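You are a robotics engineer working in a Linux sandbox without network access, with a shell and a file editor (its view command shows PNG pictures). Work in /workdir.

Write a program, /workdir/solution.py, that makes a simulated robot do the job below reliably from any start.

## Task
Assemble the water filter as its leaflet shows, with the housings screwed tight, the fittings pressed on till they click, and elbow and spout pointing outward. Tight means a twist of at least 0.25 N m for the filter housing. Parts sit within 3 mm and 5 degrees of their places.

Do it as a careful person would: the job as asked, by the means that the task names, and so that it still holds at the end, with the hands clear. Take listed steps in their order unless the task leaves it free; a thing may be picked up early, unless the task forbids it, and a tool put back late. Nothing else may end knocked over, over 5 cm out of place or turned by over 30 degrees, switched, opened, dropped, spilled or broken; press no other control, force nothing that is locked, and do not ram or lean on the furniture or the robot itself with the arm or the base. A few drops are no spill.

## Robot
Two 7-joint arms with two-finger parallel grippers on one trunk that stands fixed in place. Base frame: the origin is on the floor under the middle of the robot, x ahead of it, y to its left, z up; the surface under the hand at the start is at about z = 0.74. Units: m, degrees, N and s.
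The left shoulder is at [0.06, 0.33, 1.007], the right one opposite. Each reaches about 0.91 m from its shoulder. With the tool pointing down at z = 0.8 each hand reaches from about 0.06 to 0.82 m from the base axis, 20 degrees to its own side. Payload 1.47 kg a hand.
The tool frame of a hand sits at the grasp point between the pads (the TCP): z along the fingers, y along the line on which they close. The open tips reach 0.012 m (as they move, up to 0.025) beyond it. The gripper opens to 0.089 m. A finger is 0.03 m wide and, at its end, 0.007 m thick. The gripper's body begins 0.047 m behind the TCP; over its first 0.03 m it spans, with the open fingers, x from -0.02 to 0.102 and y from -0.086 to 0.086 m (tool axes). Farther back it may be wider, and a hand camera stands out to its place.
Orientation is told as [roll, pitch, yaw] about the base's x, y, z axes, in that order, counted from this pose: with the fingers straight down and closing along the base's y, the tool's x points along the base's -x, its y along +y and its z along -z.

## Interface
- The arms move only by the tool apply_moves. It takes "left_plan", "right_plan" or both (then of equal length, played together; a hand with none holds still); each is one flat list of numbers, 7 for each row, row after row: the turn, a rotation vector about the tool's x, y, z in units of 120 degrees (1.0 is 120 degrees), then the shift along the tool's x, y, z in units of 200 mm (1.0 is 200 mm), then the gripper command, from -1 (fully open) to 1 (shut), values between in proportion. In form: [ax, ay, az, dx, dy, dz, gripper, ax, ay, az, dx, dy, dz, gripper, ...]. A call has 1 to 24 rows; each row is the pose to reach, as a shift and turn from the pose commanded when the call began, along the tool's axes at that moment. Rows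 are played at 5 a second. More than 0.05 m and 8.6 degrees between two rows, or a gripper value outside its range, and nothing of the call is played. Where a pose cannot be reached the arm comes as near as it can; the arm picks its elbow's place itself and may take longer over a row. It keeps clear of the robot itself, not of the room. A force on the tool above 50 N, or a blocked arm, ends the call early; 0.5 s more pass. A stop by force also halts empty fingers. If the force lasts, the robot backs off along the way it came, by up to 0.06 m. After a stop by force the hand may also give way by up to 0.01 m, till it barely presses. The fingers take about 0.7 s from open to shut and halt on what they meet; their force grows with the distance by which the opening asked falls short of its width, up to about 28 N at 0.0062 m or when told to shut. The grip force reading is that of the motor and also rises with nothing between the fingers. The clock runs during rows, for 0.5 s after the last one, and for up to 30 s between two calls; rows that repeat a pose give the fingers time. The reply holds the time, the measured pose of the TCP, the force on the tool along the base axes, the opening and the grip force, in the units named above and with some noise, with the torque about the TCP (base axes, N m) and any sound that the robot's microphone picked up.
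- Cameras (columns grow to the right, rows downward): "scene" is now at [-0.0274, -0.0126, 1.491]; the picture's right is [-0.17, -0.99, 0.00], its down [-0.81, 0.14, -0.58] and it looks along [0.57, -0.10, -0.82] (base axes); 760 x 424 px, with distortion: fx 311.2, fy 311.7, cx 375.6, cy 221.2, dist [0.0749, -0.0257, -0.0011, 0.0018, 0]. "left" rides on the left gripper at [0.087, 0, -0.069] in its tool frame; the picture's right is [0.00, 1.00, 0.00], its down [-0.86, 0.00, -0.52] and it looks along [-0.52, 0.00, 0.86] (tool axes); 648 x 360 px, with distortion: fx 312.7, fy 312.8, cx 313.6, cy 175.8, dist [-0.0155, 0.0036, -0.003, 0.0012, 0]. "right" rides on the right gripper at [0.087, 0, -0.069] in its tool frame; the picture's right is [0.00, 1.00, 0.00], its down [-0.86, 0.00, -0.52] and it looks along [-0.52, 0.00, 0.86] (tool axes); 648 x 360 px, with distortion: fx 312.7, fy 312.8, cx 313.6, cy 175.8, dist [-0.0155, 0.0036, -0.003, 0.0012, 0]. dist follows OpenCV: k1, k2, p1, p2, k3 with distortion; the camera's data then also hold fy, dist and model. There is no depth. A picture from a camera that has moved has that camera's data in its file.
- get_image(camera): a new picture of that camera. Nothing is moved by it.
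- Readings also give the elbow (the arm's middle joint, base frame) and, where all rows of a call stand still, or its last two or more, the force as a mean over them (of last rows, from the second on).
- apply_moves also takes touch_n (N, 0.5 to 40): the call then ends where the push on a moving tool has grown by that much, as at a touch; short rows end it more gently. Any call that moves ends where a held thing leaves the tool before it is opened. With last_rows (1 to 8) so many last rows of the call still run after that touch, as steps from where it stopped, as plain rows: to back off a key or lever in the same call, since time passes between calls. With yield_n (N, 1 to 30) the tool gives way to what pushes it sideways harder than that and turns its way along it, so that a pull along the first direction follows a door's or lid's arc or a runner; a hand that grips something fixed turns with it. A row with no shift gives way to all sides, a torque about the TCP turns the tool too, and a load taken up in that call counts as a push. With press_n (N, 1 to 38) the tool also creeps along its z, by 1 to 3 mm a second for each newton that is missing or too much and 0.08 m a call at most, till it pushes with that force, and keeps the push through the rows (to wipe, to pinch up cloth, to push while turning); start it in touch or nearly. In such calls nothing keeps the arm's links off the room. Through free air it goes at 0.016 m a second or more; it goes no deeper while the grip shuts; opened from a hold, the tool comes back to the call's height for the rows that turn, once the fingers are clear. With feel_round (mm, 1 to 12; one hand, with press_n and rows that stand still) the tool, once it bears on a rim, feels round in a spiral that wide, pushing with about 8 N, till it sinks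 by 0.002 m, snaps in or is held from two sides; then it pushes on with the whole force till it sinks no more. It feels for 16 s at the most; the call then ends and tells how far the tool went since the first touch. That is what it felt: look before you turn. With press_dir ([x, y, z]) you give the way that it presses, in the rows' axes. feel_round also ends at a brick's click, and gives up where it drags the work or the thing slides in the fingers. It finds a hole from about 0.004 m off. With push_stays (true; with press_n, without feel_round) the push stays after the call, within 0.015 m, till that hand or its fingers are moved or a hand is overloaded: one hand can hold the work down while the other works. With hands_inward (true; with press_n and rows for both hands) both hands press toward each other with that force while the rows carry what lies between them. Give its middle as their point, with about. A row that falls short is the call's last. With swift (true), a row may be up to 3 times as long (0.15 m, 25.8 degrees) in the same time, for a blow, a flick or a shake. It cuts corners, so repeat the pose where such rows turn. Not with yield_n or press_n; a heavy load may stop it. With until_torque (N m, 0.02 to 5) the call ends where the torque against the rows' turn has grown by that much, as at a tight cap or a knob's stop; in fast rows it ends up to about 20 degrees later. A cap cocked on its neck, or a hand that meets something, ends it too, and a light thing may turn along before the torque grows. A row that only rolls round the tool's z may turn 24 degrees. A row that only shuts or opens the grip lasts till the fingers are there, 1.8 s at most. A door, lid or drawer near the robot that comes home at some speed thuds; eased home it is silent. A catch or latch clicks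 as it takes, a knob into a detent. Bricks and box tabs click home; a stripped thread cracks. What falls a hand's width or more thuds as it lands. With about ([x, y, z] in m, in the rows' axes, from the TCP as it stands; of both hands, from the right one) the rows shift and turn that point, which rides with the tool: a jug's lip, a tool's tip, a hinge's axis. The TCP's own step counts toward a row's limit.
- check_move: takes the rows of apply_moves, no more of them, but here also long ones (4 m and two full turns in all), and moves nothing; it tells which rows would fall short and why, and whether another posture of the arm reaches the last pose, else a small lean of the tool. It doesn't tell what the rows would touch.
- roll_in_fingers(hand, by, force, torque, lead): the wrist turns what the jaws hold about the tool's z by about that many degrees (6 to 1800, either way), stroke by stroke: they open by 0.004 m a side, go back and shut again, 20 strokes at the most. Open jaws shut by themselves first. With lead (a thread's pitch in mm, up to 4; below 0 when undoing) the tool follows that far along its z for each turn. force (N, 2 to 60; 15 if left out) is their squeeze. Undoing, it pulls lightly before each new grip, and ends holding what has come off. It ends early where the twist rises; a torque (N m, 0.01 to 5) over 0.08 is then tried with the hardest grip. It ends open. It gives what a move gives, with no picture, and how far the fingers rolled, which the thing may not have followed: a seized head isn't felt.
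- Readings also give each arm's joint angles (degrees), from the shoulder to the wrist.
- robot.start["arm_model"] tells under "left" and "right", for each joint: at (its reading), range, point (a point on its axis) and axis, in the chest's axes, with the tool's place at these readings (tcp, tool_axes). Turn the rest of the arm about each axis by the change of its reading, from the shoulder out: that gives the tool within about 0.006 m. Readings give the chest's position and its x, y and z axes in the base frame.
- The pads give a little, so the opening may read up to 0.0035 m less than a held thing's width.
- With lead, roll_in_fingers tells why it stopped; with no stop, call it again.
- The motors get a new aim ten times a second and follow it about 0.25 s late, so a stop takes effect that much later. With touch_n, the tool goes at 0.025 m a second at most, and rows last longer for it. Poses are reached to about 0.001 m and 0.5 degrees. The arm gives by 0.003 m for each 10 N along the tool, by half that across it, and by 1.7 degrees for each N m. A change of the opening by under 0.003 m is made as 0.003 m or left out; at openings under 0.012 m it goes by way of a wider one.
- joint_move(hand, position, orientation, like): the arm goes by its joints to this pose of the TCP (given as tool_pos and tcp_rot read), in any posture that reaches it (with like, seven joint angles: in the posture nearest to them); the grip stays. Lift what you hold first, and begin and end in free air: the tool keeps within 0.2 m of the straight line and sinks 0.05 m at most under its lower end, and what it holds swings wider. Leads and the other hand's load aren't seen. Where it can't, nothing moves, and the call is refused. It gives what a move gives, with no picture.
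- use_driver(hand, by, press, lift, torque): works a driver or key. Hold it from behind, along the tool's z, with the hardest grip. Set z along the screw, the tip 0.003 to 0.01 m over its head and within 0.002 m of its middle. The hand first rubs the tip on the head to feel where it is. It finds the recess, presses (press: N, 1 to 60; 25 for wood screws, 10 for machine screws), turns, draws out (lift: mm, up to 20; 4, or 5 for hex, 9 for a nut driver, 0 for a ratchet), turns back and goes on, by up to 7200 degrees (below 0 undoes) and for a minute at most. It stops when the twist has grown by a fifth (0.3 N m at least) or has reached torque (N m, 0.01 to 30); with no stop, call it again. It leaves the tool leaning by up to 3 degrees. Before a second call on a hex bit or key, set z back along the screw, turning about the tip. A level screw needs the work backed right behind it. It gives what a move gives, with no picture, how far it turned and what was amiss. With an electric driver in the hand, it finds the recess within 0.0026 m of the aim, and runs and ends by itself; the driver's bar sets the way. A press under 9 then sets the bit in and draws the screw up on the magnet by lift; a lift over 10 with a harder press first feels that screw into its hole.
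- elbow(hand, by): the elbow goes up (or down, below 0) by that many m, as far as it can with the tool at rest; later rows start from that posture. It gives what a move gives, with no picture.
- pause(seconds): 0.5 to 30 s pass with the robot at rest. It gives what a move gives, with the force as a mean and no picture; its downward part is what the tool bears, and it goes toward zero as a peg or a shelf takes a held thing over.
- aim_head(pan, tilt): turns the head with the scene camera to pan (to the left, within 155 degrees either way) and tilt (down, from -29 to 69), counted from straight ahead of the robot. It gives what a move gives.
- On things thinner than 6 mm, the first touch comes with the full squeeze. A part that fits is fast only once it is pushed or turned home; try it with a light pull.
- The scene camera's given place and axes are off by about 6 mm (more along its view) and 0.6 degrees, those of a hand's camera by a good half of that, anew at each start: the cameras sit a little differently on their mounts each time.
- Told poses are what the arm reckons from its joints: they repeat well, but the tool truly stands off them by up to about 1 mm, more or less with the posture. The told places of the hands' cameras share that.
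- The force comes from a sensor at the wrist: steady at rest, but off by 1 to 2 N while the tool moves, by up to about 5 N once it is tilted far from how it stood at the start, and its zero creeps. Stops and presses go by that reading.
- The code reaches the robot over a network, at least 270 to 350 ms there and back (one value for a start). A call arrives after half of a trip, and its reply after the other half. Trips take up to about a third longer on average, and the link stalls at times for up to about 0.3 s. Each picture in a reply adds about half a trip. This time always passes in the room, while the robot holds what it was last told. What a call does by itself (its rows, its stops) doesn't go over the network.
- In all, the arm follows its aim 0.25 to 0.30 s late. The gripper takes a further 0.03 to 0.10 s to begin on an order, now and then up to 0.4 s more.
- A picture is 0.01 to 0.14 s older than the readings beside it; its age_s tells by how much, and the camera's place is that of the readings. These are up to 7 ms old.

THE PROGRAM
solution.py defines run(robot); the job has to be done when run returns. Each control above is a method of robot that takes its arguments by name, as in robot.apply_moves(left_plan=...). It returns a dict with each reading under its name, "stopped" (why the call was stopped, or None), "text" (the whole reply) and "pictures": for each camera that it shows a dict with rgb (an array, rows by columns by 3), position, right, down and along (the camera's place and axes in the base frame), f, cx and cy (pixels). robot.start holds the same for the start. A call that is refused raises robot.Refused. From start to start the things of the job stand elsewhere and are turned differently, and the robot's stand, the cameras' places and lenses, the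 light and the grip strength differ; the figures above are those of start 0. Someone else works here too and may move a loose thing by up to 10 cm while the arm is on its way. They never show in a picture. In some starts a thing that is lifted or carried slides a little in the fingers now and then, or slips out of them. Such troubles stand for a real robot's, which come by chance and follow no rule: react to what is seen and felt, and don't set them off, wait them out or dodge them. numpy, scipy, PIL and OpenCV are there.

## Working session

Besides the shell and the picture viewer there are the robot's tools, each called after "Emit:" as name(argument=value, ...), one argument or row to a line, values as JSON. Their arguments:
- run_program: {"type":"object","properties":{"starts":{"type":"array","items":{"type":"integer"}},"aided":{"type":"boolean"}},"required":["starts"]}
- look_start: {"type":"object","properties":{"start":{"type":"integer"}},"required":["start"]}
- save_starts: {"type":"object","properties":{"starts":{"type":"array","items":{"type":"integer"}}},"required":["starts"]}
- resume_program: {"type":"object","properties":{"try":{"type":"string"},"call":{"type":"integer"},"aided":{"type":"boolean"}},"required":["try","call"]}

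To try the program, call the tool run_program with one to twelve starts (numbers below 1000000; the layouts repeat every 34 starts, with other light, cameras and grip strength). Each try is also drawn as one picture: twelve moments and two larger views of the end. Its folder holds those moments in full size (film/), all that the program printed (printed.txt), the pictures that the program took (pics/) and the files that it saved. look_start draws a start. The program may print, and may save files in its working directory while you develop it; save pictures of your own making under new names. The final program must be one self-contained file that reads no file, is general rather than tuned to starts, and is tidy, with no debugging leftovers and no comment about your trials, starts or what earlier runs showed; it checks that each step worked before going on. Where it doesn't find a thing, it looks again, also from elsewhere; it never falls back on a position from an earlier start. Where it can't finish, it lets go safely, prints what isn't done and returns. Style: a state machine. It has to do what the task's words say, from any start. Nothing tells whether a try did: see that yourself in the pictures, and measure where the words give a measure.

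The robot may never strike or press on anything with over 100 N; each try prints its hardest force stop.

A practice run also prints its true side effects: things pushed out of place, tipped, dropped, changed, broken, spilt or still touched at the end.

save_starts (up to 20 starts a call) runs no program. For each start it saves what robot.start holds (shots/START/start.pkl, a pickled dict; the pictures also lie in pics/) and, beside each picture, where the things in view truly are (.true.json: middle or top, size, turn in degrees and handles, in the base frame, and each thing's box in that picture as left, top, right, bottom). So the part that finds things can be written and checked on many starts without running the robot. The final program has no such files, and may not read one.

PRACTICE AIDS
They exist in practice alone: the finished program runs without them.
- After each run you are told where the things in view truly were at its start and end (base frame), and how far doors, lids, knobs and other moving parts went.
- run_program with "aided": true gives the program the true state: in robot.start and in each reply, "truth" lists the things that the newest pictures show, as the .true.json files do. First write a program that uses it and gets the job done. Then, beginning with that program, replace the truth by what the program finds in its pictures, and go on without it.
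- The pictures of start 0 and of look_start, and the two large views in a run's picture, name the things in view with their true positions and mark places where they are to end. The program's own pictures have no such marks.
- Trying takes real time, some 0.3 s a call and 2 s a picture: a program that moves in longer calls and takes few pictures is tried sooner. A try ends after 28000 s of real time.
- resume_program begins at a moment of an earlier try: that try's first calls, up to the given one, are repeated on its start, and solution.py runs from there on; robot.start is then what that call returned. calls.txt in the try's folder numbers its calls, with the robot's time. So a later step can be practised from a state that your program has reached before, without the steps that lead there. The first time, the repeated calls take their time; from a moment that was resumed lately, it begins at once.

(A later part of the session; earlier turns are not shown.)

```bash
cd /workdir && cat src/55_scene.py src/60_grasps.py
```

```text
# --------------------------------------------------------------------------------------------
# The model of the table
# --------------------------------------------------------------------------------------------

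# What there is, in the order in which it is best looked for, and the edge support that proves it.
STOCK = {"base": (1, 0.37), "leaflet": (1, 0.33), "spout board": (1, 0.33), "ring board": (1, 0.33),
         "ring": (3, 0.6), "plug": (3, 0.56), "resin": (1, 0.6), "sediment": (1, 0.62), "carbon": (1, 0.58),
         "spout": (1, 0.3), "housing": (3, 0.34), "knob": (1, 0.64), "gauge": (1, 0.66), "elbow": (1, 0.6)}
SOUGHT_AS = {"leaflet": SHAPES["leaflet"][:1], "ring board": SHAPES["spout board"]}


class Scene:
    """Where everything is.  `mounted` holds the parts on the base with their poses on it, and
    `held` the part in a hand.  `hints` are places where missing things may be, and a base that
    is missing stays an obstacle as a `ghost`."""

    def __init__(self, table):
        self.table, self.bodies, self.mounted, self.held = table, [], {}, None
        self.hints, self.ghosts = {}, []

    def all_of(self, kind):
        return [body for body in self.bodies if body.kind == kind]

    def loose(self):
        return [body for body in self.without(*self.mounted) if body.kind not in FURNISHINGS]

    def without(self, *bodies):
        """What stands on the table, but for some bodies."""
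        gone = (self.held, *bodies, *(() if self.all_of("base") else self.mounted))
        return [body for body in self.bodies if body not in gone]

    def obstacles(self):
        return [*self.without(), *self.ghosts]

    def missing(self):
        return [kind for kind, (count, _) in STOCK.items() if len(self.all_of(kind)) < count]

    @property
    def base(self):
        return self.all_of("base")[0]

    def assembly(self, pose, *but):
        """The base at some pose with the parts on it, as one body."""
        return Body("base", pose, SHAPES["base"] + [solid._replace(pose=seat @ solid.pose) for body, seat in self.mounted.items()
                                                    for solid in body.solids if body not in but])

    def move_base(self, pose):
        self.base.pose = shift(*pose[:2, 3], TABLE) @ turn(Z, heading(pose))
        for body, seat in self.mounted.items():
            body.pose = self.base.pose @ seat

    def mount(self, body, seat):
        self.mounted[body], body.pose, body.freedom = seat, self.base.pose @ seat, FLAT

    def unmount(self, body):
        self.mounted.pop(body, None)
        body.freedom = FREE

    def lose(self, body):
        """Takes a thing that is not where it was thought to be out of the model."""
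        if body.kind == "base":
            self.ghosts = [self.assembly(body.pose)]
        for board in self.all_of("spout board") if body.kind == "spout" else []:
            self.lose(board)
        self.bodies.remove(body)
        self.mounted.pop(body, None)
        self.hints[body.kind] = [body.centre, *self.hints.get(body.kind, [])]

    def evidence(self, views, *unknown):
        return [Evidence(view, self.table, self.without(*unknown)) for view in views]

    def could_rest(self, body):
        """Whether a thing has room where it is sighted, and something to rest on.  What seems to
        be in or under the leaning leaflet is one of its drawings."""
        if any(leaflet.hides(body.centre + 500 * Z, body.centre[None] - 10 * Z)[0] for leaflet in self.all_of("leaflet")):
            return body.kind in FURNISHINGS
        points = moved(body.pose, body.skin)
        gaps = [other.gap(points) for other in self.without() if other.kind != "leaflet"]
        return all(np.mean(gap < -4) < 0.15 for gap in gaps) and np.min([points[:, 2] - TABLE, *gaps]) < 10

    def sightings(self, kind, views):
        """Sightings of a thing of this kind that is not in the model yet, likeliest first."""
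        evidence, known = self.evidence(views), self.without()
        if kind in FURNISHINGS:
            shape = self.assembly(np.eye(4)) if kind == "base" else Body(kind, np.eye(4), SOUGHT_AS.get(kind))
            yield search_furnishing(shape, evidence, self.table, known)
            return
        if kind == "spout" and self.all_of("spout board"):
            yield search_holder(self.all_of("spout board")[0], evidence, known)
        for spots in coloured_places(Body(kind, np.eye(4)), evidence, self.table, 5):
            yield search_place(kind, spots, evidence, known)

    def add(self, body):
        if "board" in body.kind:
            body = Body("ring board" if body.centre[1] > np.mean(self.table[:, 1]) else "spout board", body.pose)
        elif body.kind in FURNISHINGS:
            body = Body(body.kind, body.pose)
        if body.kind == "ring" and tilt(body.pose) > 90:
            body.pose = turned_about(body.pose, turn(body.pose[:3, 0], 180), body.centre)
        self.bodies.append(body)
        if body.kind == "base":
            self.ghosts = []
            self.move_base(body.pose)

    def find(self, kind, views):
        """Adds one more thing of a kind, if the views show it.  Otherwise notes the best hints."""
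        doubtful = []
        for found in self.sightings(kind, views):
            seen_enough = kind in FURNISHINGS or coverage(found.body, views, self.without()) > 1.5
            if found.support > STOCK[kind][1] and found.match > 0.2 and seen_enough and self.could_rest(found.body):
                self.add(found.body)
                return True
            doubtful.append((found.match * found.support, found.body.centre))
        self.hints[kind] = [centre for worth, centre in sorted(doubtful, key=lambda one: -one[0]) if worth > 0.08]
        return False

    def take_stock(self, views):
        """Looks for what is missing; each find explains some pixels and so helps the next."""
        tried = {}
        while todo := [kind for kind in self.missing() if tried.get(kind) != len(self.bodies)]:
            kind = min(todo, key=lambda kind: kind in tried and kind not in FURNISHINGS or tried.get(kind, 0) / 100)
            if not self.find(kind, views):
                tried[kind] = len(self.bodies)

    def confirm(self, body, view, freedom, mishaps=()):
        """Fits a part to a close view: tightly and loosely from its pose, and from what some mishaps
        would make of that.  False if the view does not show it near its place."""
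        def fit(change, share, spans, bonus=0.0):
            one = sighting(body.at(body.pose @ change, share * freedom), evidence, others, spans)
            return one._replace(merit=one.support + 0.25 * one.match + bonus)

        evidence, others, still = self.evidence([view], body), self.without(body), np.eye(4)
        found = max(fit(still, 0.3, (5, 3, 2), 0.04), fit(still, 1, (9, 4, 2)),
                    *(fit(change, 1, (5, 3, 2)) for change in mishaps), key=lambda one: one.merit)
        there = found.support > 0.72 * STOCK[body.kind][1] and found.match > -0.15
        if there:
            body.pose = found.body.pose
        return there

    def vanished(self, view):
        """The loose parts whose places a view shows well, but empty."""
        return [body for body in self.loose() if clearness(view, body, self.without(body)) > 1.3 and body.kind != "spout"
                and colour_match(body, self.evidence([view], body))[0] < -0.3]

    def sight_base(self, view, seat, *but):
        """Fits the base to a close view of a seat.  Returns the base's pose as the view shows it,
        which shares the camera's errors with all else in that view, or None if it is not there."""
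        whole = self.assembly(self.base.pose, *but)
        others = [*self.without(self.base, *self.mounted), *but]
        if len(outline_in_view(whole, view, others)[0]) < 40:
            return whole.pose
        before = (whole.pose @ seat)[:3, 3]
        if fit_edges(whole, [view], others, (3, 3, 1, 0.25, 0.25, 1), (9, 4, 2), frame(origin=before)) < 0.36:
            return None
        seen = (whole.pose @ seat)[:3, 3]
        ray = unit(seen - view.eye)
        level = seen + ray * (before[2] - seen[2]) * ray[2] / max(ray[2] ** 2, 0.15)
        self.move_base(frame(origin=level) @ turn(Z, heading(whole.pose)) @ frame(origin=-seat[:3, 3]))
        return whole.pose

    def sight_held(self, view, tool, in_hand):
        """Fits the held part to a view from its hand.  Returns its pose in the hand, or None, and
        whether it has slid from where it was thought to be."""
        grip = tool @ shift(z=tip_depth(view.opening) - 8)
        loose = 3.0 * np.abs(in_hand[:3, 2]) * (self.held.kind == "elbow") + 2.0 * X * (self.held.kind == "ring")

        def fit(swung, spread, spans):
            trial = self.held.at(grip @ turn(Y, swung) @ inverse(grip) @ tool @ in_hand)
            return fit_edges(trial, [view], [], spread + np.r_[0, 0, 0, loose], spans, grip, 12), inverse(tool) @ trial.pose

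        if len(outline_in_view(self.held.at(tool @ in_hand), view, [])[0]) < 20:
            return in_hand, False
        firm = fit(0, (1.5, 0.7, 1.2, 0.7, 1.5, 0.7), (5, 3, 2))
        slid = fit(0, (6, 0.8, 6, 1.5, 8, 1.5), (16, 6, 3))
        if max(firm[0], slid[0]) < 0.5:
            slid = max(slid, *(fit(swung, (6, 0.8, 6, 1.5, 8, 1.5), (16, 6, 3)) for swung in (-60, -40, -20, 20, 40, 60)),
                       key=lambda one: one[0])
        has_slid = slid[0] > firm[0] + 0.06
        support, pose = slid if has_slid else firm
        return pose if support > 0.36 else None, has_slid

    def free_places(self, body, stance):
        """Poses of a part in a stance on level ground all over the work's part of the table, by
        spot and heading, and the room around the part in each."""
        corner = np.array([self.table[0, 0], self.table[:, 1].mean() - 600])
        cells = grid(corner[0] + np.arange(0, 550, 5), corner[1] + np.arange(0, 1200, 5), [TABLE])
        ground = ground_under(cells, self.obstacles()).reshape(110, 240)
        taken = (ground > TABLE + 10) | (np.abs(cells[:, 1] - self.table[:, 1].mean()) > np.ptp(self.table[:, 1]) / 2 - 20).reshape(110, 240)
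        taken[[0, -1]], taken[:, [0, -1]] = True, True

        def cell_of(points):
            return tuple(np.moveaxis(np.clip(np.rint((points[..., :2] - corner) / 5), 0, (109, 239)).astype(int), -1, 0))

        for other in self.without(body):
            points = moved(other.pose, other.skin)
            taken[cell_of(points[points[:, 2] > TABLE + (10 if other.kind in FURNISHINGS else 0)])] = True
        spots = cells.reshape(110, 240, 3)[8:-8:4, 8:-8:4].reshape(-1, 3)
        footprint = moved(stance, body.skin[::len(body.skin) // 40 | 1]) * 1.15
        under = cell_of(spots[:, None, None] + footprint)
        room = np.where(np.ptp(ground[under], axis=-1) < 0.5, 5 * ndimage.distance_transform_edt(~taken)[under].min(-1), 0)
        spots[:, 2] = ground[cell_of(spots)]
        return frame(origin=spots[:, None]) @ stance, room


# --------------------------------------------------------------------------------------------
# Ways to hold each part, and the places where the parts belong
# --------------------------------------------------------------------------------------------

# A hold is a line on the part that comes between the pads.  `sides` are the turns of the tool, from
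# pointing down the part's axis, at which the pads fit it.  A round part needs just one of them.
Hold = namedtuple("Hold", "start end width sides cost")
Grasp = namedtuple("Grasp", "tool width opening cost")  # the tool's pose in the frame of the part

ROUND, FLANKS, FRONTS, ENDS = turn(Z, [0]), turn(Z, [0, 180]), turn(Z, [90, 270]), turn(X, [90, 270])
ALL_SIDES = turn(Z, np.arange(0, 360, 45))
CARTRIDGE_HOLDS = [Hold((0, 0, 0), (0, 0, 100), 37.6, ROUND, 0)]
HOLDS = {
    "sediment": CARTRIDGE_HOLDS, "carbon": CARTRIDGE_HOLDS, "resin": CARTRIDGE_HOLDS,
    "plug": [Hold((0, 0, 16.2), (0, 0, 30), 15.5, ROUND, 0), Hold((0, 0, 11), (0, 0, 17), 35.4, ROUND, 2)],
    "housing": [Hold((0, 0, 95), (0, 0, 116), 56, ROUND, 0), Hold((0, 0, 15), (0, 0, 93), 52, ROUND, 1)],
    "gauge": [Hold((0, 0, 21), (0, 0, 34), 34, ROUND, 0)],
    "knob": [Hold((0, 0, 0), (0, 0, 24), 27.5, ROUND, 0)],
    "elbow": [Hold((0, 0, 0), (0, 0, 32), 20, FLANKS, 0), Hold((12, 0, 16), (12, 0, 30), 44, FRONTS, 0.5),
              Hold((-8, 0, 16), (8, 0, 16), 32, ENDS, 1)],
    "spout": [Hold((0, 0, 112), (6, 0, 156), 12, FLANKS, 0), Hold((0, 0, 72), (0, 0, 135), 12, ALL_SIDES, 1.5)],
}


@dataclass(eq=False)
class Step:
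    """A part of the leaflet's stage, and its pose on the base.  The hand stops at some heights
    over that pose to look, and may let go where no more than `slack` is left to drop."""
    stage: int
    kind: str
    seat: np.ndarray
    stops: tuple
    slack: float = 0.0


STEPS = [
    *[Step(2, "ring", shift(*at, BASE_TOP), (46, 30), 21) for at in COLLARS],
    *[Step(3, kind, shift(*at, BASE_TOP), (50, 32)) for kind, at in zip(CARTRIDGES, COLLARS)],
    *[Step(4, "plug", shift(*at, BASE_TOP + 88), (36, 18), 4) for at in COLLARS],
    *[Step(5, "housing", shift(*at, BASE_TOP + 11), (125, 20)) for at in COLLARS],
    *[Step(6, kind, shift(*STUDS[kind], BASE_TOP), (38, 20)) for kind in ("gauge", "knob")],
    Step(7, "elbow", shift(*STUDS["elbow"], BASE_TOP) @ turn(Z, 180), (38, 20)),
    Step(7, "spout", shift(*STUDS["spout"], BASE_TOP), (38, 20)),
]
FITTINGS = tuple(STUDS)
THREAD_DEPTH, THREAD_PITCH = 6.0, 2.0
TAMP_OPENING, TAMP_DRAG = 49, 6.0
RING_CAUGHT = [turn(Z, azimuth) @ shift(z=13.5) @ turn(X, lean) @ shift(z=-2.7) for azimuth in range(0, 360, 60) for lean in (13.5, 23)]


def ring_grasps():
    """The soft ring is taken by its wall, so that it stays round.  The hand may lean outward
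    about the edge of the inner finger."""
    tool = shift(y=4.6, z=tip_depth(9)) @ TOOL_DOWN
    return [Grasp(shift(y=18.4, z=1) @ turn(X, -lean) @ tool @ turn(Z, roll), 9, opening, cost + lean / 16)
            for lean in (0, 8, 16) for roll in (0, 180) for opening, cost in ((18, 0), (15, 1))]


@functools.cache
def grasps_of(kind):
    """All grasps that put enough of a hold between the pads and leave the rest of the part free."""
    if kind == "ring":
        return ring_grasps()
    body, found = Body(kind, np.eye(4)), []
    points = np.vstack([skin(solid, 3) for solid in body.solids])
    for hold in HOLDS[kind]:
        length, tip = int(norm(np.subtract(hold.end, hold.start))), tip_depth(hold.width)
        line = np.linspace(hold.start, hold.end, length + 1)
        anchors = line[[length // 2]] if length < 25 else line[np.linspace(8, length - 8, 1 + length // 16).astype(int)]
        for anchor, side, lean, across, depth in itertools.product(anchors, hold.sides, range(-165, 181, 15),
                                                                   (0, -6, 6, -11, 11), (1.5, 4, 7, 11, 17)):
            tool = frame(origin=anchor) @ side @ turn(Y, lean) @ TOOL_DOWN @ shift(-across, 0, depth - tip)
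            x, _, z = moved(inverse(tool), line).T
            contact = np.count_nonzero((np.abs(x) < 13.5) & (z < tip - 1.5) & (z > tip - 34))
            x, y, z = moved(inverse(tool), points).T
            fouled = np.any((np.abs(x) < 16.5) & (z < tip + 1.5) & (np.abs(y) > hold.width / 2 + 0.6))
            if contact > 5 and not fouled and body.ball_gaps(placed_balls(tool, palm_balls(hold.width + 6)), 1).min() > 0:
                cost = hold.cost + 14 / min(contact, 26) + abs(across) / 16 + 1.5 / depth
                found += [Grasp(tool, hold.width, hold.width + 20, cost), Grasp(tool, hold.width, hold.width + 10, cost + 1)]
    return found


def seat_spins(kind):
    """The turns in which a part may go to its place."""
    spins = turn(Z, np.zeros(1) if kind in SIDED else np.arange(0, 360, 15))
    if kind in CARTRIDGES:
        return np.concatenate([spins, spins @ shift(z=2 * Body(kind, np.eye(4)).middle[2]) @ turn(X, 180)])
    return spins


def lowered(body, poses):
    """Poses shifted so that the body's middle is over the origin and its lowest point at zero."""
    poses = frame(origin=-point_of(poses, body.middle)) @ poses
    return raised(poses, -moved(poses, body.skin)[..., 2].min(1))


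def stances(body):
    """The ways in which a part can rest, the most upright first, each as a stack of lowered poses
    that differ in heading."""
    for lean in sorted({lean for lean in REST_TILTS.get(body.kind, (0, 90)) if lean <= 90}):
        poses = turn(Y, lean) @ turn(Z, (0,) if lean == 0 else (90, 270) if body.kind in SIDED else (0, 180))
        if lean == 0 and body.kind in CARTRIDGES:
            poses = np.concatenate([poses, turn(X, 180) @ poses])
        yield lowered(body, (turn(Z, np.arange(0, 360, 30))[:, None] @ poses).reshape(-1, 4, 4))


def rest_slack(kind):
    """How far over the table a part may be when the fingers that set it down touch first."""
    return 8.0 if kind == "ring" else 1.5


def load_balls(kind, in_hand):
    """A held part as balls in the frame of the tool."""
    return balls(moved(in_hand, np.vstack([skin(solid, 12) for solid in SHAPES[kind]])), 2)
```

```bash
cd /workdir && cat src/65_planner.py src/68_tasks.py
```

```text
# --------------------------------------------------------------------------------------------
# Planning for one arm
# --------------------------------------------------------------------------------------------

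HOVER, LIFT, LET_GO, NARROW, MOST_LEAN = 60.0, 45.0, 9.0, 16.0, 80.0
TRUNK = Body("trunk", np.eye(4), [slab(240, 480, 0, 1080, "black"), slab(200, 200, 1080, 1600, "black")])
MARGINS = {"base": 0.7, "ring board": 0.3, "spout board": 0.3, "leaflet": 10, "spout": 4, "trunk": 10}

Goals = namedtuple("Goals", "poses costs height by_sight")  # poses for a part; from how high and how it is lowered
Move = namedtuple("Move", "cost tool joints")
Plan = namedtuple("Plan", "cost grasp pick place")
Strokes = namedtuple("Strokes", "cost tool joints angle")
NO_MOVE = Move(np.inf, None, None)


def backed(tools, distance):
    return tools @ shift(z=-distance)


def lean_cost(tools):
    return (angle_between(tools[..., :3, 2], -Z) / 40) ** 2


def slant_of(grasp):
    """Grasps of one slant differ only in where along the part and how deep they take hold."""
    return grasp.width, *np.round(grasp.tool[:3, :3], 1).flat


def blindness(kind, grasp, upside_down):
    """The cost of a grasp with which the hand's camera has not the place under the held part in
    its picture, or does not see the foot of a tall part from the side."""
    body, camera = Body(kind, np.eye(4)), grasp.tool @ CAMERA_IN_TOOL
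    if upside_down:
        camera = turned_about(camera, turn(X, 180), body.middle)
    _, down, along = point_of(inverse(camera), -25 * Z)
    eye, foot = camera[:3, 3], body.skin[body.skin[:, 2] < 25]
    hidden = body.half[2] > 30 and (angle_between(eye, Z) < 17 or np.mean(body.hides(eye, foot)) > 0.85)
    return 5 * hidden + (abs(down) > 0.52 * along)


class Planner:
    """Rates and chooses moves of one arm while the other one is parked."""

    def __init__(self, scene, arm):
        self.chain, self.joints, self.table = arm.chain, arm.joints, scene.table
        self.bodies = [TRUNK, *scene.obstacles()]
        self.other = arm.other.chain.bulk(arm.other.parked)[0]

    def gaps(self, spheres, far=20.0, ignore=()):
        """For each row of balls, its gap to each obstacle beyond that obstacle's margin."""
        gaps = [(spheres[..., 2] - spheres[..., 3]).min(1) - TABLE - 0.3,
                (spheres[..., 1] - spheres[..., 3]).min(1) - self.table[0, 1]]
        if len(spheres) == 0:
            return np.zeros((0, 2))
        low, high = (spheres[..., :3] - spheres[..., 3:]).min((0, 1)), (spheres[..., :3] + spheres[..., 3:]).max((0, 1))
        for body in self.bodies:
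            margin, extent = MARGINS.get(body.kind, 2.0), np.abs(body.pose[:3, :3]) @ body.half
            if body not in ignore and (np.abs(body.centre - (low + high) / 2) < (high - low) / 2 + extent + far + margin).all():
                gaps.append(body.ball_gaps(spheres, far + margin).min(1) - margin)
        return np.minimum(np.transpose(gaps), far)

    def link_gaps(self, joints, far=20.0, ignore=()):
        """The least gap of the arm's links and hand from the room and from the other arm."""
        own = self.chain.bulk(joints)
        apart = (norm(own[:, :, None, :3] - self.other[:, :3]) - own[:, :, None, 3] - self.other[:, 3]).min((1, 2))
        return np.minimum(self.gaps(own[:, 4:14], far + 10, ignore).min(1), apart) - 10

    def rate(self, stations, ignore=()):
        """The cost of each of many moves, and the joint angles at which it begins.  A move is a
        list of stations, each with stacks of tool poses and of openings.  The costs tell of
        strained joints and of narrow gaps, and are infinite where a move cannot be made."""
        first, cost = self.chain.solve(stations[0][0])
        joints, crowding = first.copy(), np.zeros(len(cost))
        for tools, _ in stations[1:]:
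            live = np.flatnonzero(np.isfinite(cost))
            if len(live):
                joints[live], miss = self.chain.descend(tools[live], joints[live], 5)
                cost[live] = np.maximum(cost[live], self.chain.strain(joints[live], miss))
        for tools, openings in stations[::-1]:
            live = np.flatnonzero(np.isfinite(cost + crowding))
            if len(live):
                hands = np.array([hand_balls(opening) for opening in np.broadcast_to(openings, len(cost))[live]])
                gaps = self.gaps(placed_balls(tools[live], hands), 12, ignore)
                crowding[live] = np.maximum(crowding[live], np.where(gaps.min(1) > 0, np.sum((1 - gaps / 12) ** 4, 1) * 2, np.inf))
        live = np.flatnonzero(np.isfinite(cost + crowding))
        if len(live):
            gaps = np.minimum(np.minimum(self.link_gaps(first[live]), self.link_gaps(joints[live])), 20)
            cost[live] += np.where(gaps > 0, 3 * (1 - gaps / 20) ** 2, np.inf)
        return cost + crowding, first

    def travel_cost(self, joints, start):
        return np.abs(joints - start).max(-1) / 400

    def rate_picks(self, body, tools, widths, openings):
        cost, joints = self.rate([(backed(tools, HOVER), openings), (backed(tools, 35), openings), (backed(tools, 15), openings),
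                                  (raised(tools, LIFT), widths), (raised(tools, 20), widths), (tools, widths), (tools, openings)], [body])
        return cost + self.travel_cost(joints, self.joints), joints

    def rate_rests(self, body, poses, slants):
        """How hard it would be to take a part from each of some resting poses.  Grasps of the given
        slants are tried first, at their costs, then those that come most nearly from its top."""
        def liking(grasp):
            return grasp.cost + slants.get(slant_of(grasp), 12 + 3 * lean_cost(grasp.tool))

        cost, grasps = np.full(len(poses), np.inf), sorted(grasps_of(body.kind), key=liking)
        for facing in np.unique(np.round(poses[:, 2, :3], 1), axis=0):
            alike, usable = np.flatnonzero(norm(poses[:, 2, :3] - facing) < 0.1), {}
            for grasp in grasps:
                tool = poses[alike[0]] @ grasp.tool
                if tool[2, 2] < -0.45 and abs(tool[2, 1]) < 0.1 and slant_of(grasp) not in usable:
                    hand = placed_balls(tool, hand_balls(grasp.width))
                    if (hand[:, 2] - hand[:, 3]).min() > moved(poses[alike[0]], body.skin)[:, 2].min() + 0.5:
                        usable[slant_of(grasp)] = grasp
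                if len(usable) == 4:
                    break
            for grasp in usable.values():
                tools = poses[alike] @ grasp.tool
                effort = self.rate_picks(body, tools, grasp.width, grasp.opening)[0] + lean_cost(tools)
                cost[alike] = np.minimum(cost[alike], effort + liking(grasp))
        return cost

    def best_place(self, body, grasp, goals, start):
        """The best way to lower a held part to one of some goals, let go and draw back."""
        tools = goals.poses @ grasp.tool
        upright = angle_between(tools[:, :3, 2], -Z) < MOST_LEAN
        if not upright.any():
            return NO_MOVE
        tools, extra = tools[upright], np.broadcast_to(goals.costs, len(upright))[upright]
        if goals.by_sight:
            extra = extra + blindness(body.kind, grasp, goals.poses[upright][0, 2, 2] < 0)
        cost, joints = self.rate([*[(raised(tools, goals.height * share), grasp.width) for share in (1, 0.66, 0.33)],
                                  *[(backed(tools, distance), grasp.width + LET_GO) for distance in (HOVER, 30, 12, 0)],
                                  (tools, grasp.width)], [body])
        cost = cost + extra + lean_cost(tools) + self.travel_cost(joints, start)
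        return Move(cost.min(), tools[cost.argmin()], joints[cost.argmin()])

    def rate_slants(self, body, goals):
        """The slants of grasp with which a part can be set at one of some goals, and their costs."""
        costs, tries = {}, Counter()
        for grasp in sorted(grasps_of(body.kind), key=lambda grasp: grasp.cost):
            slant = slant_of(grasp)
            if slant not in costs and tries[slant] < 3:
                tries[slant] += 1
                cost = self.best_place(body, grasp, goals, self.joints).cost
                costs.update({slant: cost} if np.isfinite(cost) else {})
        return costs

    def best_plan(self, body, goals, barred, limit):
        """The best grasp with which a part can be picked up and set at one of some goals, if it
        costs less than a limit.  Tool poses like the barred ones cost more."""
        grasps, best = grasps_of(body.kind), Plan(limit, None, None, None)
        pose, spins = body.pose, np.eye(4)[None]
        if body.kind not in SIDED:
            spins = turn(Z, azimuth_of(pose[2]) + np.arange(0, 360, 15))
        local = np.array([grasp.tool for grasp in grasps])
        tools = (pose @ spins)[None] @ local[:, None]
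        leans = np.degrees(np.arccos(np.clip(-(local[:, :3, 2] @ goals.poses[:, 2, :3].T).min(1, initial=1), -1, 1)))
        hope = np.array([grasp.cost for grasp in grasps])[:, None] + lean_cost(tools) + (tools[..., 2, 1] / 0.3) ** 2
        bound = hope + np.where(leans < MOST_LEAN, (leans / 40) ** 2, np.inf)[:, None]
        bound[(tools[..., 2, 2] > -0.4) | (np.abs(tools[..., 2, 1]) > 0.75)] = np.inf
        for tool in barred:
            bound += 3 * ((norm(tools[..., :3, 3] - tool[:3, 3]) < 12) & (np.sum(tools[..., :3, :3] * tool[:3, :3], (-1, -2)) > 2.8))
        places, tries = {}, Counter()
        slants = [slant_of(grasp) for grasp in grasps]
        while bound.min() + 0.7 < best.cost:
            batch = np.argsort(bound, None)[:min(200, np.isfinite(bound).sum())]
            numbers, sides = np.unravel_index(batch, bound.shape)
            costs, joints = self.rate_picks(body, tools[numbers, sides], *np.array([grasps[number][1:3] for number in numbers]).T)
            hopes, bound[numbers, sides] = costs + bound[numbers, sides], np.inf
            for i in np.argsort(hopes):
                number, pick = numbers[i], Move(costs[i], tools[numbers[i], sides[i]], joints[i])
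                key = grasps[number].tool.tobytes()
                if hopes[i] + 0.2 < best.cost and key not in places and tries[slants[number]] < 8:
                    places[key] = self.best_place(body, grasps[number], goals, pick.joints)
                    tries[slants[number]] += 1
                total = hopes[i] - (leans[number] / 40) ** 2 + places.get(key, NO_MOVE).cost
                if total < best.cost:
                    best = Plan(total, grasps[number], pick, places[key])
            bound[[tries[slant] == 8 for slant in slants]] = np.inf
        return best if best.grasp else None

    def best_strokes(self, housing):
        """The grasp on a housing's band that allows the longest, easiest turns."""
        best, headings = Strokes(np.inf, None, None, 0), -np.arange(0, 540, 7.5)
        for lean in (0, 12, -12, 24, -24, 36, -36):
            if abs(lean) / 8 + 1 > best.cost:
                break
            tools = housing.pose @ shift(z=105.5) @ turn(Z, headings) @ turn(Y, lean) @ TOOL_DOWN @ shift(z=14 - tip_depth(56))
            cost, joints = self.rate([(tools, 68), (raised(tools, -THREAD_DEPTH), 68), (raised(tools, -THREAD_DEPTH), 56)], [housing])
            entry, _ = self.rate([(backed(tools, distance), 68) for distance in (40, 20, 0)], [housing])
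            smooth = (np.abs(np.diff(joints, axis=0)).max(1) < 20) & (np.abs(joints[1:, 6]) < 140) & (np.abs(joints[:-1, 6]) < 140)
            for first, steps in itertools.product(range(48), (4, 6, 8, 12, 16, 20, 24)):
                total = abs(lean) / 8 + 24 / steps + cost[first:first + steps + 1].max() + 0.2 * entry[first]
                if smooth[first:first + steps].all() and total < best.cost:
                    best = Strokes(total, tools[first], joints[first], 7.5 * steps)
        return best

    def best_view(self, target, distance, earlier):
        """The best place from which to look at a point, away from the eyes of earlier views."""
        poses = grid(np.arange(0, 360, 15), (12, 24, 36, 48))
        tools = looking_at(target, distance, *poses.T)
        cost, joints = self.rate([(tools, FULL_OPENING), (raised(tools, -30), FULL_OPENING)])
        eyes = point_of(tools, CAMERA_IN_TOOL[:3, 3])
        for body in self.bodies:
            cost = cost + 2 * body.hides(target + 12 * Z, eyes) * (body.gap((target + 12 * Z)[None]) > 0)
        for eye in earlier:
            cost = cost + 6 * np.maximum(0, 1 - angle_between(eyes - target, eye - target) / 45)
        cost = cost + 3 * self.travel_cost(joints, self.joints) + lean_cost(tools)
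        return Move(cost.min(), tools[cost.argmin()], joints[cost.argmin()])

    def clearance(self, joints, spheres, far, loaded):
        """The room around the arm and around some balls in its tool frame, for a stack of postures.
        A load is kept over the table.  The robot itself keeps the links off its trunk."""
        tools = self.chain.forward(joints)[0]
        gaps = np.minimum(self.gaps(placed_balls(tools, spheres), far).min(1), self.link_gaps(joints, far, [TRUNK]))
        return np.minimum(gaps, tools[:, 0, 3] - self.table[0, 0] - far) if loaded else gaps

    def way_stations(self, goal):
        """Postures by which a way may go: above and behind the straight line, and around its ends."""
        shares, inward, up = grid((0, 0.5, 1), (0, 70, 170), (25, 60, 110, 180, 270)).T[..., None]
        seeds = self.joints + shares * (goal - self.joints)
        steps = unit((self.chain.shoulder - self.chain.forward(seeds)[0][:, :3, 3]) * (1, 1, 0)) * inward + Z * up
        seeds = np.vstack([seeds, np.repeat([self.joints, goal], 8, 0)])
        tools = frame(origin=np.vstack([steps, np.tile(45 * circle(8) + 15 * Z, (2, 1))])) @ self.chain.forward(seeds)[0]
        joints, miss = self.chain.descend(tools, seeds)
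        return joints[(miss < 1) & ((joints > self.chain.limits[:, 0] + 3) & (joints < self.chain.limits[:, 1] - 3)).all(1)]

    def route(self, goal, spheres, room, loaded):
        """Postures through which the arm can go to a goal in straight lines of its joints, with
        this much room except near the ends."""
        def has_room(joints, places):
            away = norm(places[:, None] - ends)
            leaving = end_gaps - 1.5 + 0.2 * np.maximum(away - 25, 0) - np.clip(away / 10, 0, 0.3 * np.maximum(end_gaps, 0))
            return self.clearance(joints, spheres, room, loaded) > np.minimum(leaving.min(1), room - 0.1)

        def passable(a, b):
            joints = np.linspace(nodes[a], nodes[b], 4 + int(np.abs(nodes[a] - nodes[b]).max() / 4))
            way = self.chain.forward(joints)[0][:, :3, 3]
            aside = norm(way - np.linspace(way[0], way[-1], len(way)))
            return aside.max() < 160 and way[:, 2].min() > min(way[[0, -1], 2]) - 35 and has_room(joints, way).all()

        nodes = np.vstack([self.joints, goal, self.way_stations(goal)])
        places = self.chain.forward(nodes)[0][:, :3, 3]
        ends, end_gaps = places[:2], self.clearance(nodes[:2], spheres, room, loaded)
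        lengths = 150 + norm(places[:, None] - places) + np.abs(nodes[:, None] - nodes).max(2)
        queue, left = [(0.0, 0.0, [0])], {0, 1, *np.flatnonzero(has_room(nodes, places))}
        while queue:
            _, so_far, path = heapq.heappop(queue)
            if path[-1] in left and (len(path) == 1 or passable(*path[-2:])):
                if path[-1] == 1:
                    return nodes[path[1:]]
                left.remove(path[-1])
                for node in left:
                    length = so_far + lengths[path[-1], node]
                    heapq.heappush(queue, (length + lengths[node, 1] * (node != 1), length, path + [node]))
        return None

    def stretches(self, goal, spheres, loaded):
        """The roomiest route to a goal, or None, as the last posture of each of its stretches and
        whether that stretch is narrow."""
        routes = (self.route(goal, spheres, room, loaded) for room in (35, 20, 8, 1))
        route, found = next((route for route in routes if route is not None), None), []
        if route is None:
            return None
        for start, end in itertools.pairwise([self.joints, *route]):
            way = np.linspace(start, end, 4 + int(np.abs(end - start).max() / 2))
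            narrow = self.clearance(way, spheres, NARROW, False) < NARROW - 0.1
            narrow = ndimage.binary_closing(np.pad(narrow[:-1] | narrow[1:], 3), iterations=3)[3:-3]
            found += [(way[i + 1], narrow[i]) for i in range(len(narrow)) if i + 1 == len(narrow) or narrow[i] != narrow[i + 1]]
        return found


# --------------------------------------------------------------------------------------------
# Choosing which arm moves which part, and where to
# --------------------------------------------------------------------------------------------

@dataclass
class Task:
    """A part to be moved: to the seat of a step or, with no step, to a free spot."""
    arm: "Arm"
    body: Body
    step: Step
    plan: Plan

    def __post_init__(self):
        self.slack = self.step.slack if self.step else rest_slack(self.body.kind)
        self.stops = self.step.stops if self.step else (LIFT + self.slack,)
        self.goal = raised(self.plan.place.tool, -self.slack) @ inverse(self.plan.grasp.tool)


def span(arm, *points):
    """How far out an arm has to reach for the farthest of some points."""
    return np.max([norm((point - arm.chain.shoulder)[..., :2]) for point in points], 0)


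class Foreman:
    """Finds the next task for a step.  `barred` holds tool poses at which a grasp went wrong."""

    def __init__(self, scene, arms):
        self.scene, self.arms, self.barred = scene, arms, []
        self.detours, self.tampings = Counter(), Counter()

    def seat(self, step):
        return self.scene.base.pose @ step.seat

    def nearest_arm(self, point):
        return min(self.arms, key=lambda arm: span(arm, point))

    def seat_goals(self, step):
        return Goals(raised(self.seat(step), step.slack) @ seat_spins(step.kind), 0.0, step.stops[0] - step.slack, True)

    def spot_goals(self, body, stance, arm, step):
        """Poses of a part in a stance at free spots where an arm can set it down, and from which it
        can best be taken again, on to the seat of a step if there is one."""
        placer = self.nearest_arm(self.seat(step)[:3, 3]) if step else arm
        poses, room = self.scene.free_places(body, stance)
        cost = np.where(room > 25, (np.maximum(80 - room, 0) / 25) ** 2, np.inf)
        cost += (np.maximum(self.scene.table[0, 0] + 110 - poses[..., 0, 3], 0) / 40) ** 2
        cost[(norm(poses[..., :2, 3] - body.centre[:2]) < 100) & (step is None)] = np.inf
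        for one in (arm, placer):
            cost += (np.maximum(np.abs(span(one, poses[..., :3, 3]) - 490) - 90, 0) / 60) ** 2
        goals = []
        for column, costs in zip(poses.swapaxes(0, 1), cost.T):
            for _ in range(5):
                if np.isfinite(costs.min()):
                    goals.append(column[costs.argmin()])
                    costs[norm(column[:, :3, 3] - goals[-1][:3, 3]) < 80] = np.inf
        goals, planner = np.reshape(goals, (-1, 4, 4)), Planner(self.scene, placer)
        ease = np.minimum(planner.rate_rests(body, goals, planner.rate_slants(body, self.seat_goals(step)) if step else {}), 30)
        return Goals(raised(goals, rest_slack(body.kind)), np.sqrt(1 + ease - ease.min(initial=30)) - 1, LIFT, False)

    def is_covered(self, body):
        """Whether lifting a part would push another one."""
        points = moved(raised(body.pose, np.array([6, 15, 30])), body.skin)
        return any(other.gap(points).min() < -2.5 for other in self.scene.loose() if other is not body)

    def blockers(self, step):
        """The loose parts that lie in the way into the seat of a step."""
        points = moved(raised(self.seat(step), np.arange(0, step.stops[0], 7)), SKINS[step.kind])
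        return [other for other in self.scene.loose() if other.gap(points).min() < 0.5]

    def direct(self, step, bodies, limit=np.inf):
        """The easiest way to take one of some parts straight to the seat of a step."""
        seat, best = self.seat(step)[:3, 3], None
        for body, arm in sorted(itertools.product(bodies, self.arms), key=lambda pair: span(pair[1], pair[0].centre, seat)):
            if span(arm, body.centre, seat) > 900 or best and limit < 4:
                break
            plan = Planner(self.scene, arm).best_plan(body, self.seat_goals(step), self.barred, limit)
            if plan:
                best, limit = Task(arm, body, step, plan), plan.cost - 0.3
        return best

    def set_aside(self, body, step):
        """Ways to set a part down at a free spot, one for each stance."""
        for stance in stances(body):
            for arm in sorted(self.arms, key=lambda arm: span(arm, body.centre)):
                plan = span(arm, body.centre) < 950 and Planner(self.scene, arm).best_plan(
                    body, self.spot_goals(body, stance, arm, step), self.barred, np.inf)
                if plan:
                    yield Task(arm, body, None, plan)
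                    break

    def detour(self, step, bodies, limit):
        """A way to set a part down so that it is then easier to take to its seat.  With no limit
        to the cost, a way that only brings it into a handier pose will do."""
        handier = None
        for body in bodies:
            for task in self.set_aside(body, step):
                before, body.pose = body.pose, task.goal
                onward = self.direct(step, [body], limit - 3 - task.plan.cost / 4)
                body.pose = before
                if onward:
                    return task
                if limit == np.inf and self.detours[body] < 2 and not handier:
                    handier = task
        return handier

    def clearing(self, bodies):
        """A way to move the first of some parts that can be moved out of the way."""
        for body in bodies:
            if self.detours[body] < 3 and not self.is_covered(body):
                for task in self.set_aside(body, None):
                    return task
        return None

    def making_room(self, step):
        """A way to move aside a loose part that lies near the seat of a step or near a part for it."""
        def distance(other):
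            places = [body.centre for body in self.scene.loose() if body.kind == step.kind and body is not other]
            return other.gap(np.array([self.seat(step)[:3, 3], *places])).min()

        near = [other for other in self.scene.loose() if other.kind != "spout" and distance(other) < 130]
        return self.counted(step, self.clearing(sorted(near, key=distance))) if self.detours[step] < 8 else None

    def counted(self, step, detour):
        if detour:
            self.detours.update([step, detour.body])
        return detour

    def task_for(self, step):
        """The task that takes a part to the seat of a step, or else one that helps toward it."""
        blockers = self.blockers(step)
        bodies = [body for body in blockers or self.scene.loose() if body.kind == step.kind]
        if len(blockers) > min(1, len(bodies)):
            return self.counted(step, self.clearing(blockers))
        free = sorted((body for body in bodies if not self.is_covered(body)), key=lambda body: self.scene.base.gap(body.centre))
        strays = [body for body in free if self.scene.base.gap(body.centre) < body.reach]
        task = strays and self.direct(step, strays) or self.direct(step, free)
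        if task and (task.plan.cost < 8 or self.detours[step]) or self.detours[step] > 7:
            return task
        return self.counted(step, self.detour(step, free, task.plan.cost if task else np.inf)) or task

    def task_with(self, arm, step, grasp, tries):
        """What to do with the held part after some tries: take it to the seat of a step, or set it
        down in a stance or, at last, just as it hangs."""
        def choices():
            seat = [(step, self.seat_goals(step))] if step and not self.blockers(step) else []
            yield from seat if tries < 2 else []
            for stance in stances(body):
                yield None, self.spot_goals(body, stance, arm, step)
            yield from seat if tries < 5 else []
            yield None, self.spot_goals(body, lowered(body, turn(Z, np.arange(0, 360, 30)) @ arm.pose @ inverse(grasp.tool)), arm, None)

        body, planner = self.scene.held, Planner(self.scene, arm)
        for chosen, goals in choices():
            place = planner.best_place(body, grasp, goals, arm.joints)
            if np.isfinite(place.cost):
                return Task(arm, body, chosen, Plan(place.cost, grasp, None, place))
        return None

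    def tamping(self, step):
        """A way to push down a ring that is caught on its collar, with a finger on either side."""
        seat, best = self.seat(step)[:3, 3], None
        for ring in self.blockers(step) if step.kind == "ring" and self.tampings[step] < 6 else []:
            if ring.kind == "ring" and norm((ring.centre - seat)[:2]) < 8:
                downhill = 30 * ring.pose[:3, 2] + ring.centre - seat
                for arm, lean, aside in itertools.product(self.arms, (0, 12, -12, 24, -24), (0, 20, -20, 40, -40)):
                    tool = turn(Y, lean) @ TOOL_DOWN @ shift(x=13 * np.sign(lean), z=-tip_depth(TAMP_OPENING))
                    grasp = Grasp(tool, TAMP_OPENING, TAMP_OPENING, 0)
                    poses = frame(origin=seat + 6.5 * Z) @ turn(Z, azimuth_of(downhill) + aside + np.array([90, 270]))
                    place = Planner(self.scene, arm).best_place(ring, grasp, Goals(poses, 0.0, LIFT, False), arm.joints)
                    cost = place.cost + abs(aside) / 20 + abs(lean) / 12
                    if cost < (best.plan.cost if best else np.inf):
                        best = Task(arm, ring, step, Plan(cost, grasp, None, place))
        self.tampings[step] += best is not None
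        return best
```

```bash
cd /workdir && cat src/70_arm.py; sed -n 1,400p runs/025_start88/trace.txt | cut -c1-220 | tail -60
```

```text
# --------------------------------------------------------------------------------------------
# Driving the robot
# --------------------------------------------------------------------------------------------

class Mishap(Exception):
    """Something did not go as planned."""


def difference(a, b):
    """The distance and the angle between two poses."""
    return norm(a[:3, 3] - b[:3, 3]), norm(rotation_vector(a @ inverse(b)))


def within(a, b, distance, angle):
    return np.all(np.less(difference(a, b), (distance, angle)))


class Arm:
    """One arm with its gripper and its camera, and their latest readings."""

    def __init__(self, robot, side):
        self.robot, self.side, self.sign, self.other = robot, side, 1 if side == "left" else -1, None
        self.chain, self.camera = Chain(robot.start, side), Camera(robot.start["pictures"][side])
        self.parked = self.posture(shift(270, self.sign * 370, 1130) @ turn(Z, -self.sign * 70) @ TOOL_DOWN)
        self.opening, self.clicked = FULL_OPENING, False
        self.read(robot.start)

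    def posture(self, tool):
        return self.chain.solve(tool[None])[0][0]

    def read(self, reply):
        def reading(name):
            return np.array(reply.get(f"{self.side}_{name}", reply[f"{self.side}_contact_force"]), float)

        rotation = Rotation.from_euler("xyz", reading("tcp_rot"), degrees=True).as_matrix()
        self.pose = frame(rotation, 1000 * reading("tool_pos")) @ TOOL_DOWN
        self.joints, self.width = reading("joint angles"), 1000 * float(reading("grip_width"))
        self.force, self.torque = reading("mean force"), reading("wrist_torque")
        self.stopped = reply.get("stopped")
        self.clicked |= any(line.startswith("heard") and ("snap" in line or "click" in line)
                            for line in reply.get("text", "").splitlines())

    def call(self, control, **arguments):
        """Runs a control of the robot.  A stop that was not asked for is a mishap."""
        self.read(getattr(self.robot, control)(**arguments))
        if self.stopped and any(sign in self.stopped for sign in ("left the tool", "blocked", "its limit")):
            raise Mishap(self.stopped.split(": ")[-1].split(";")[0])

    def rest(self, seconds=0.5):
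        self.call("pause", seconds=seconds)

    def look(self):
        self.rest()
        view = View(self.camera, self.robot.get_image(camera=self.side)["pictures"][self.side], self.width)
        if self.camera.wood is not None:
            view.weigh_colours()
        return view

    def follow(self, poses, **options):
        """Plays rows through some tool poses.  False if it was stopped on the way."""
        origin = self.pose
        for first in range(0, len(poses), 24):
            steps = inverse(origin) @ np.array(poses[first:first + 24])
            grip = np.full(len(steps), np.clip(1 - 2 * self.opening / FULL_OPENING, -1, 1))
            rows = np.c_[rotation_vector(steps) / 120, steps[:, :3, 3] / 200, grip]
            self.call("apply_moves", **{f"{self.side}_plan": rows.ravel().tolist()}, **options)
            if self.stopped:
                return False
            origin = origin @ steps[-1]
        return True

    def move(self, goal):
        count = int(1 + np.max(np.divide(difference(goal, self.pose), (15, 5))))
        self.follow(blend(self.pose, goal, np.arange(1, count + 1) / count))

    def feel(self, goal, force, pace=5.0):
        """Goes straight to a pose and slows down before it.  False if it met something first."""
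        length = max(difference(goal, self.pose)[0], 0.1)
        left = np.r_[np.arange(0, 8, 1.6), np.arange(8, length, pace)]
        return self.follow(blend(self.pose, goal, 1 - left[left < length][::-1] / length), touch_n=force)

    def push_down(self, force, rows, **options):
        self.follow([self.pose] * rows, press_n=force, press_dir=(-self.pose[2, :3]).tolist(), **options)

    def unload(self, idle_force):
        """Gives way until the hand bears no more than it does in free air."""
        for _ in range(3):
            if norm(self.force - idle_force) > 4:
                self.follow([frame(origin=0.3 * (self.force - idle_force)) @ self.pose] * 2)

    def twist_about(self, point):
        """The torque on the hand about the vertical through a point, in N m."""
        return self.torque[2] + np.cross(self.pose[:3, 3] - point, self.force)[2] / 1000

    def set_opening(self, opening):
        if opening != self.opening:
            self.opening = opening
            self.follow([self.pose])

    def way_to(self, joints):
        """The tool poses on the straight line of the joints to a posture."""
        return self.chain.forward(np.linspace(self.joints, joints, 2 + int(np.abs(joints - self.joints).max() / 2)))[0][1:]

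    def swing_to(self, joints):
        way = self.way_to(joints)
        orientation = Rotation.from_matrix((way[-1] @ TOOL_DOWN)[:3, :3]).as_euler("xyz", degrees=True)
        try:
            self.call("joint_move", hand=self.side, position=(way[-1, :3, 3] / 1000).tolist(),
                      orientation=orientation.tolist(), like=joints.tolist())
        except self.robot.Refused:
            self.follow(way)
  1055 s call 510 snap 136 release height 0.6 F [ 1.4 -1.8  1.2] w 54.8
  1058 s call 512 snap 137 check 
     base sup 0.48 [ 1.7 -1.1 -0.2] [0.11, 0.11, -0.81] truth-est [-1.5  2.8  0. ] tilt 0/0
     confirm housing True sup 0.71 match 0.55 [-1.5  2.2 -1.6] [ 0.6 -1.1 -0. ] truth-est [-0.8 -0.   1.6] tilt 0/1
  1059 s call 514 snap 138 decide 
  1059 s call 514 snap 139 straddle 
     route room 35 2
     base sup 0.68 [-2.2  2.8 -1.3] [-0.08, -0.0, 0.1] truth-est [ 0.8 -0.6  0. ] tilt 0/0
  1078 s call 522 snap 140 stroke 
     {'until_torque': 0.15} turned 180 moved [ 0.2 -1.8 -1. ] F [ 3.4 -2.6  0.3] Tz 0.05 w 55.2
  1093 s call 526 snap 141 stroke 
     {'until_torque': 0.15} turned 180 moved [-1.1  2.3 -1. ] F [0.1 1.9 1.1] Tz 0.04 w 55.2
  1107 s call 530 snap 142 stroke 
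     {'until_torque': 0.15} turned 180 moved [ 0.8 -2.3 -1.1] F [ 1.4 -2.9  0.5] Tz 0.04 w 55.2
  1122 s call 534 snap 143 stroke 
     {'until_torque': 0.15} turned 180 moved [-0.8  2.8 -1.2] F [-4.1  2.9  0.8] Tz 0.04 w 55.2
  1136 s call 538 snap 144 stroke 
     {'until_torque': 0.15} turned 180 moved [-1.2 -2.8 -1.4] F [-2.3 -4.   0.6] Tz -0.02 w 55.2
  1150 s call 542 snap 145 stroke 
     {'until_torque': 0.15} turned 180 moved [ 1.8  0.2 -1. ] F [-7.1  3.6  3.2] Tz 0.09 w 55.2
  1166 s call 546 snap 146 stroke 
     ! 548 apply_moves {'until_torque': 0.15} ['stopped in row 2 (left hand): the torque grew by the amount asked']
     {'until_torque': 0.15} turned 4 moved [-0.2  0.   0. ] F [ 0.6 -0.4  0.4] Tz -0.14 w 55.2
  1171 s call 550 snap 147 tighten 
     {} turned -0 moved [-0.2  0.   0.2] F [-0.1 -0.6  0.5] Tz 0.02 w 55.6
     {} turned 2 moved [0.  0.1 0. ] F [-0.7 -0.3  1. ] Tz -0.05 w 55.6
     {} turned 2 moved [ 0.   0.  -0.1] F [0.8 0.2 1.3] Tz 0.09 w 55.6
     {} turned 2 moved [ 0.1  0.1 -0.1] F [ 0.7 -1.1  0.2] Tz 0.50 w 55.6
  1178 s call 555 snap 148 withdraw turned 1090
     base sup 0.65 [-1.   0.2 -1.5] [-0.1, -0.02, 0.24] truth-est [ 0.6 -0.5  0. ] tilt 0/0
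  1183 s call 559 snap 149 decide 
== right gauge step 12 cost 4.8 lean 15/15 w34 at [ 567.8 -350.3  763.3] tilt 1
  1183 s call 559 snap 150 reach 
     confirm gauge True sup 0.87 match 0.59 [1.2 1.3 0.2] [-0.3 -0.1  0. ] truth-est [-1.  -1.   1.5] tilt 0/0
  1195 s call 565 snap 151 grasp 
  1206 s call 569 snap 152 carry  w 33.6
     route room 35 3
  1216 s call 574 snap 153 align 
     held sup 0.78 0.77  [-0.4 -0.1 -0.3] [ 0.  -0.1 -0. ] truth-est [-0.7 -2.1  0.7] tilt 0/0 log 578
     base sup 0.72 [ 1.  -0.4 -0.3] [-0.1, 0.59, 0.22] truth-est [-0.3  0.3  0. ] tilt 0/0
     held sup 0.79 0.81  [-0.6  0.1 -0.5] [0. 0. 0.] truth-est [-0.3 -1.3  0.7] tilt 1/1 log 582
     base sup 0.73 [-0.3  1.  -0.2] [-0.09, 0.34, 0.2] truth-est [ 0.2 -0.3  0. ] tilt 0/0
  1227 s call 582 snap 154 insert 
     ! 583 apply_moves {'touch_n': 4} ['stopped in row 11 (right hand): the force on the tool changed by as much as was asked']
  1230 s call 583 snap 155 press height 5.9 F [ 0.4  0.7 -0.2]
     {'press_n': 18} turned -0 moved [ 0.5  0.3 -5.9] F [-5.7 -1.5 13.2] Tz -0.02 w 33.6
     ! 585 apply_moves {'press_n': 26} ['heard: snap']
     {'press_n': 26} turned 0 moved [-0.4  0.7 -2.7] F [-13.2  -4.8  24. ] Tz -0.06 w 33.6
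  1236 s call 585 snap 156 release height -2.7 F [-12.9  -5.4  24.7] w 33.6
  1243 s call 590 snap 157 check 
     base sup 0.66 [ 0.2 -0.  -0.3] [-0.1, 0.27, -0.32] truth-est [-0.1 -1.3  0. ] tilt 0/0
     confirm gauge True sup 0.88 match 0.05 [ 0.3 -0.6 -0.4] [0.6 0.1 0. ] truth-est [-0.1 -0.5  0.2] tilt 0/1
  1244 s call 592 snap 158 decide 
     cpu 8 s
== left knob step 13 cost 5.3 lean 30/30 w28 at [ 484.3 -326.1  752. ] tilt 0
  1244 s call 592 snap 159 reach 
     route room 35 2
     route room 35 2
     confirm knob True sup 0.97 match 0.97 [-0.3  1.   0. ] [ 0.  0. -0.] truth-est [ 1.  -0.9  0. ] tilt 0/0
  1270 s call 600 snap 160 grasp 
```

```bash
cd /workdir && for s in 83 108 80 87 88 103 105 113 81 82 84; do echo "== $s"; grep -E "While in|VERDICT|Not done" runs/025_start$s/trace.txt runs/025_start$s/printed.txt -h | sort -u | cut -c1-200 | head -16; done
```

```text
== 83
VERDICT (elbow yaw -180) ['T1106/0.51', 'T1108/0.67', 'T1091/0.57']
While in 'align': the base is not where it was
While in 'carry': the right hand met something on its way
While in 'check': the housing is not seen where it was put
While in 'grasp': the fingers closed to 0 mm on the plug
While in 'reach': the right hand met something on its way
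While in 'reach': things near the housing are not where they were
While in 'reach': things near the plug are not where they were
While in 'release': the arm was blocked
== 108
VERDICT (elbow yaw -180) ['T1090/0.53', 'T1092/0.62', 'T1106/0.54']
While in 'align': the housing met something over its seat
While in 'check': the housing is not seen where it was put
While in 'reach': the left hand met something on its way
While in 'reach': things near the gauge are not where they were
== 80
VERDICT (elbow yaw -180) ['T1102/0.58', 'T1106/0.54', 'T1110/0.79']
While in 'align': the housing has shifted in the fingers
While in 'grasp': the fingers closed to 0 mm on the plug
While in 'reach': things near the housing are not where they were
While in 'reach': things near the plug are not where they were
== 87
VERDICT (elbow yaw 179) ['T1092/0.67', 'T1092/0.52', 'T1085/0.59']
While in 'reach': the held thing left the tool
While in 'reach': the left hand met something on its way
== 88
5 mishaps; ['Not done: spout (stage 7)'] (elbow yaw 179) real 2624 s, sim 1783 s
Not done: spout (stage 7)
VERDICT (elbow yaw 179) ['T1146/0.65', 'T1088/0.65', 'T1090/0.50', 'give_up']
While in 'align': the knob has shifted in the fingers
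While in 'carry': the held thing left the tool
While in 'carry': the left hand met something on its way
While in 'grasp': the fingers closed to 0 mm on the plug
While in 'reach': things near the plug are not where they were
== 103
VERDICT elbow 999 ['T1093/0.50', 'T1088/0.52', 'T1094/0.72']
== 105
VERDICT (elbow yaw -179) ['T1112/0.69', 'T1090/0.54', 'T1094/0.62']
While in 'check': the housing is not seen where it was put
== 113
VERDICT (elbow yaw -180) ['T1092/0.68', 'T1129/0.74', 'T1102/0.57']
== 81
VERDICT (elbow yaw -179) ['T1109/0.60', 'T1087/0.61', 'T1141/0.72']
== 82
VERDICT (elbow yaw -179) ['T1092/0.60', 'T1090/0.52', 'T1091/0.54']
== 84
VERDICT (elbow yaw -180) ['T1093/0.51', 'T1108/0.85', 'T1092/0.57']
While in 'reach': things near the housing are not where they were
```

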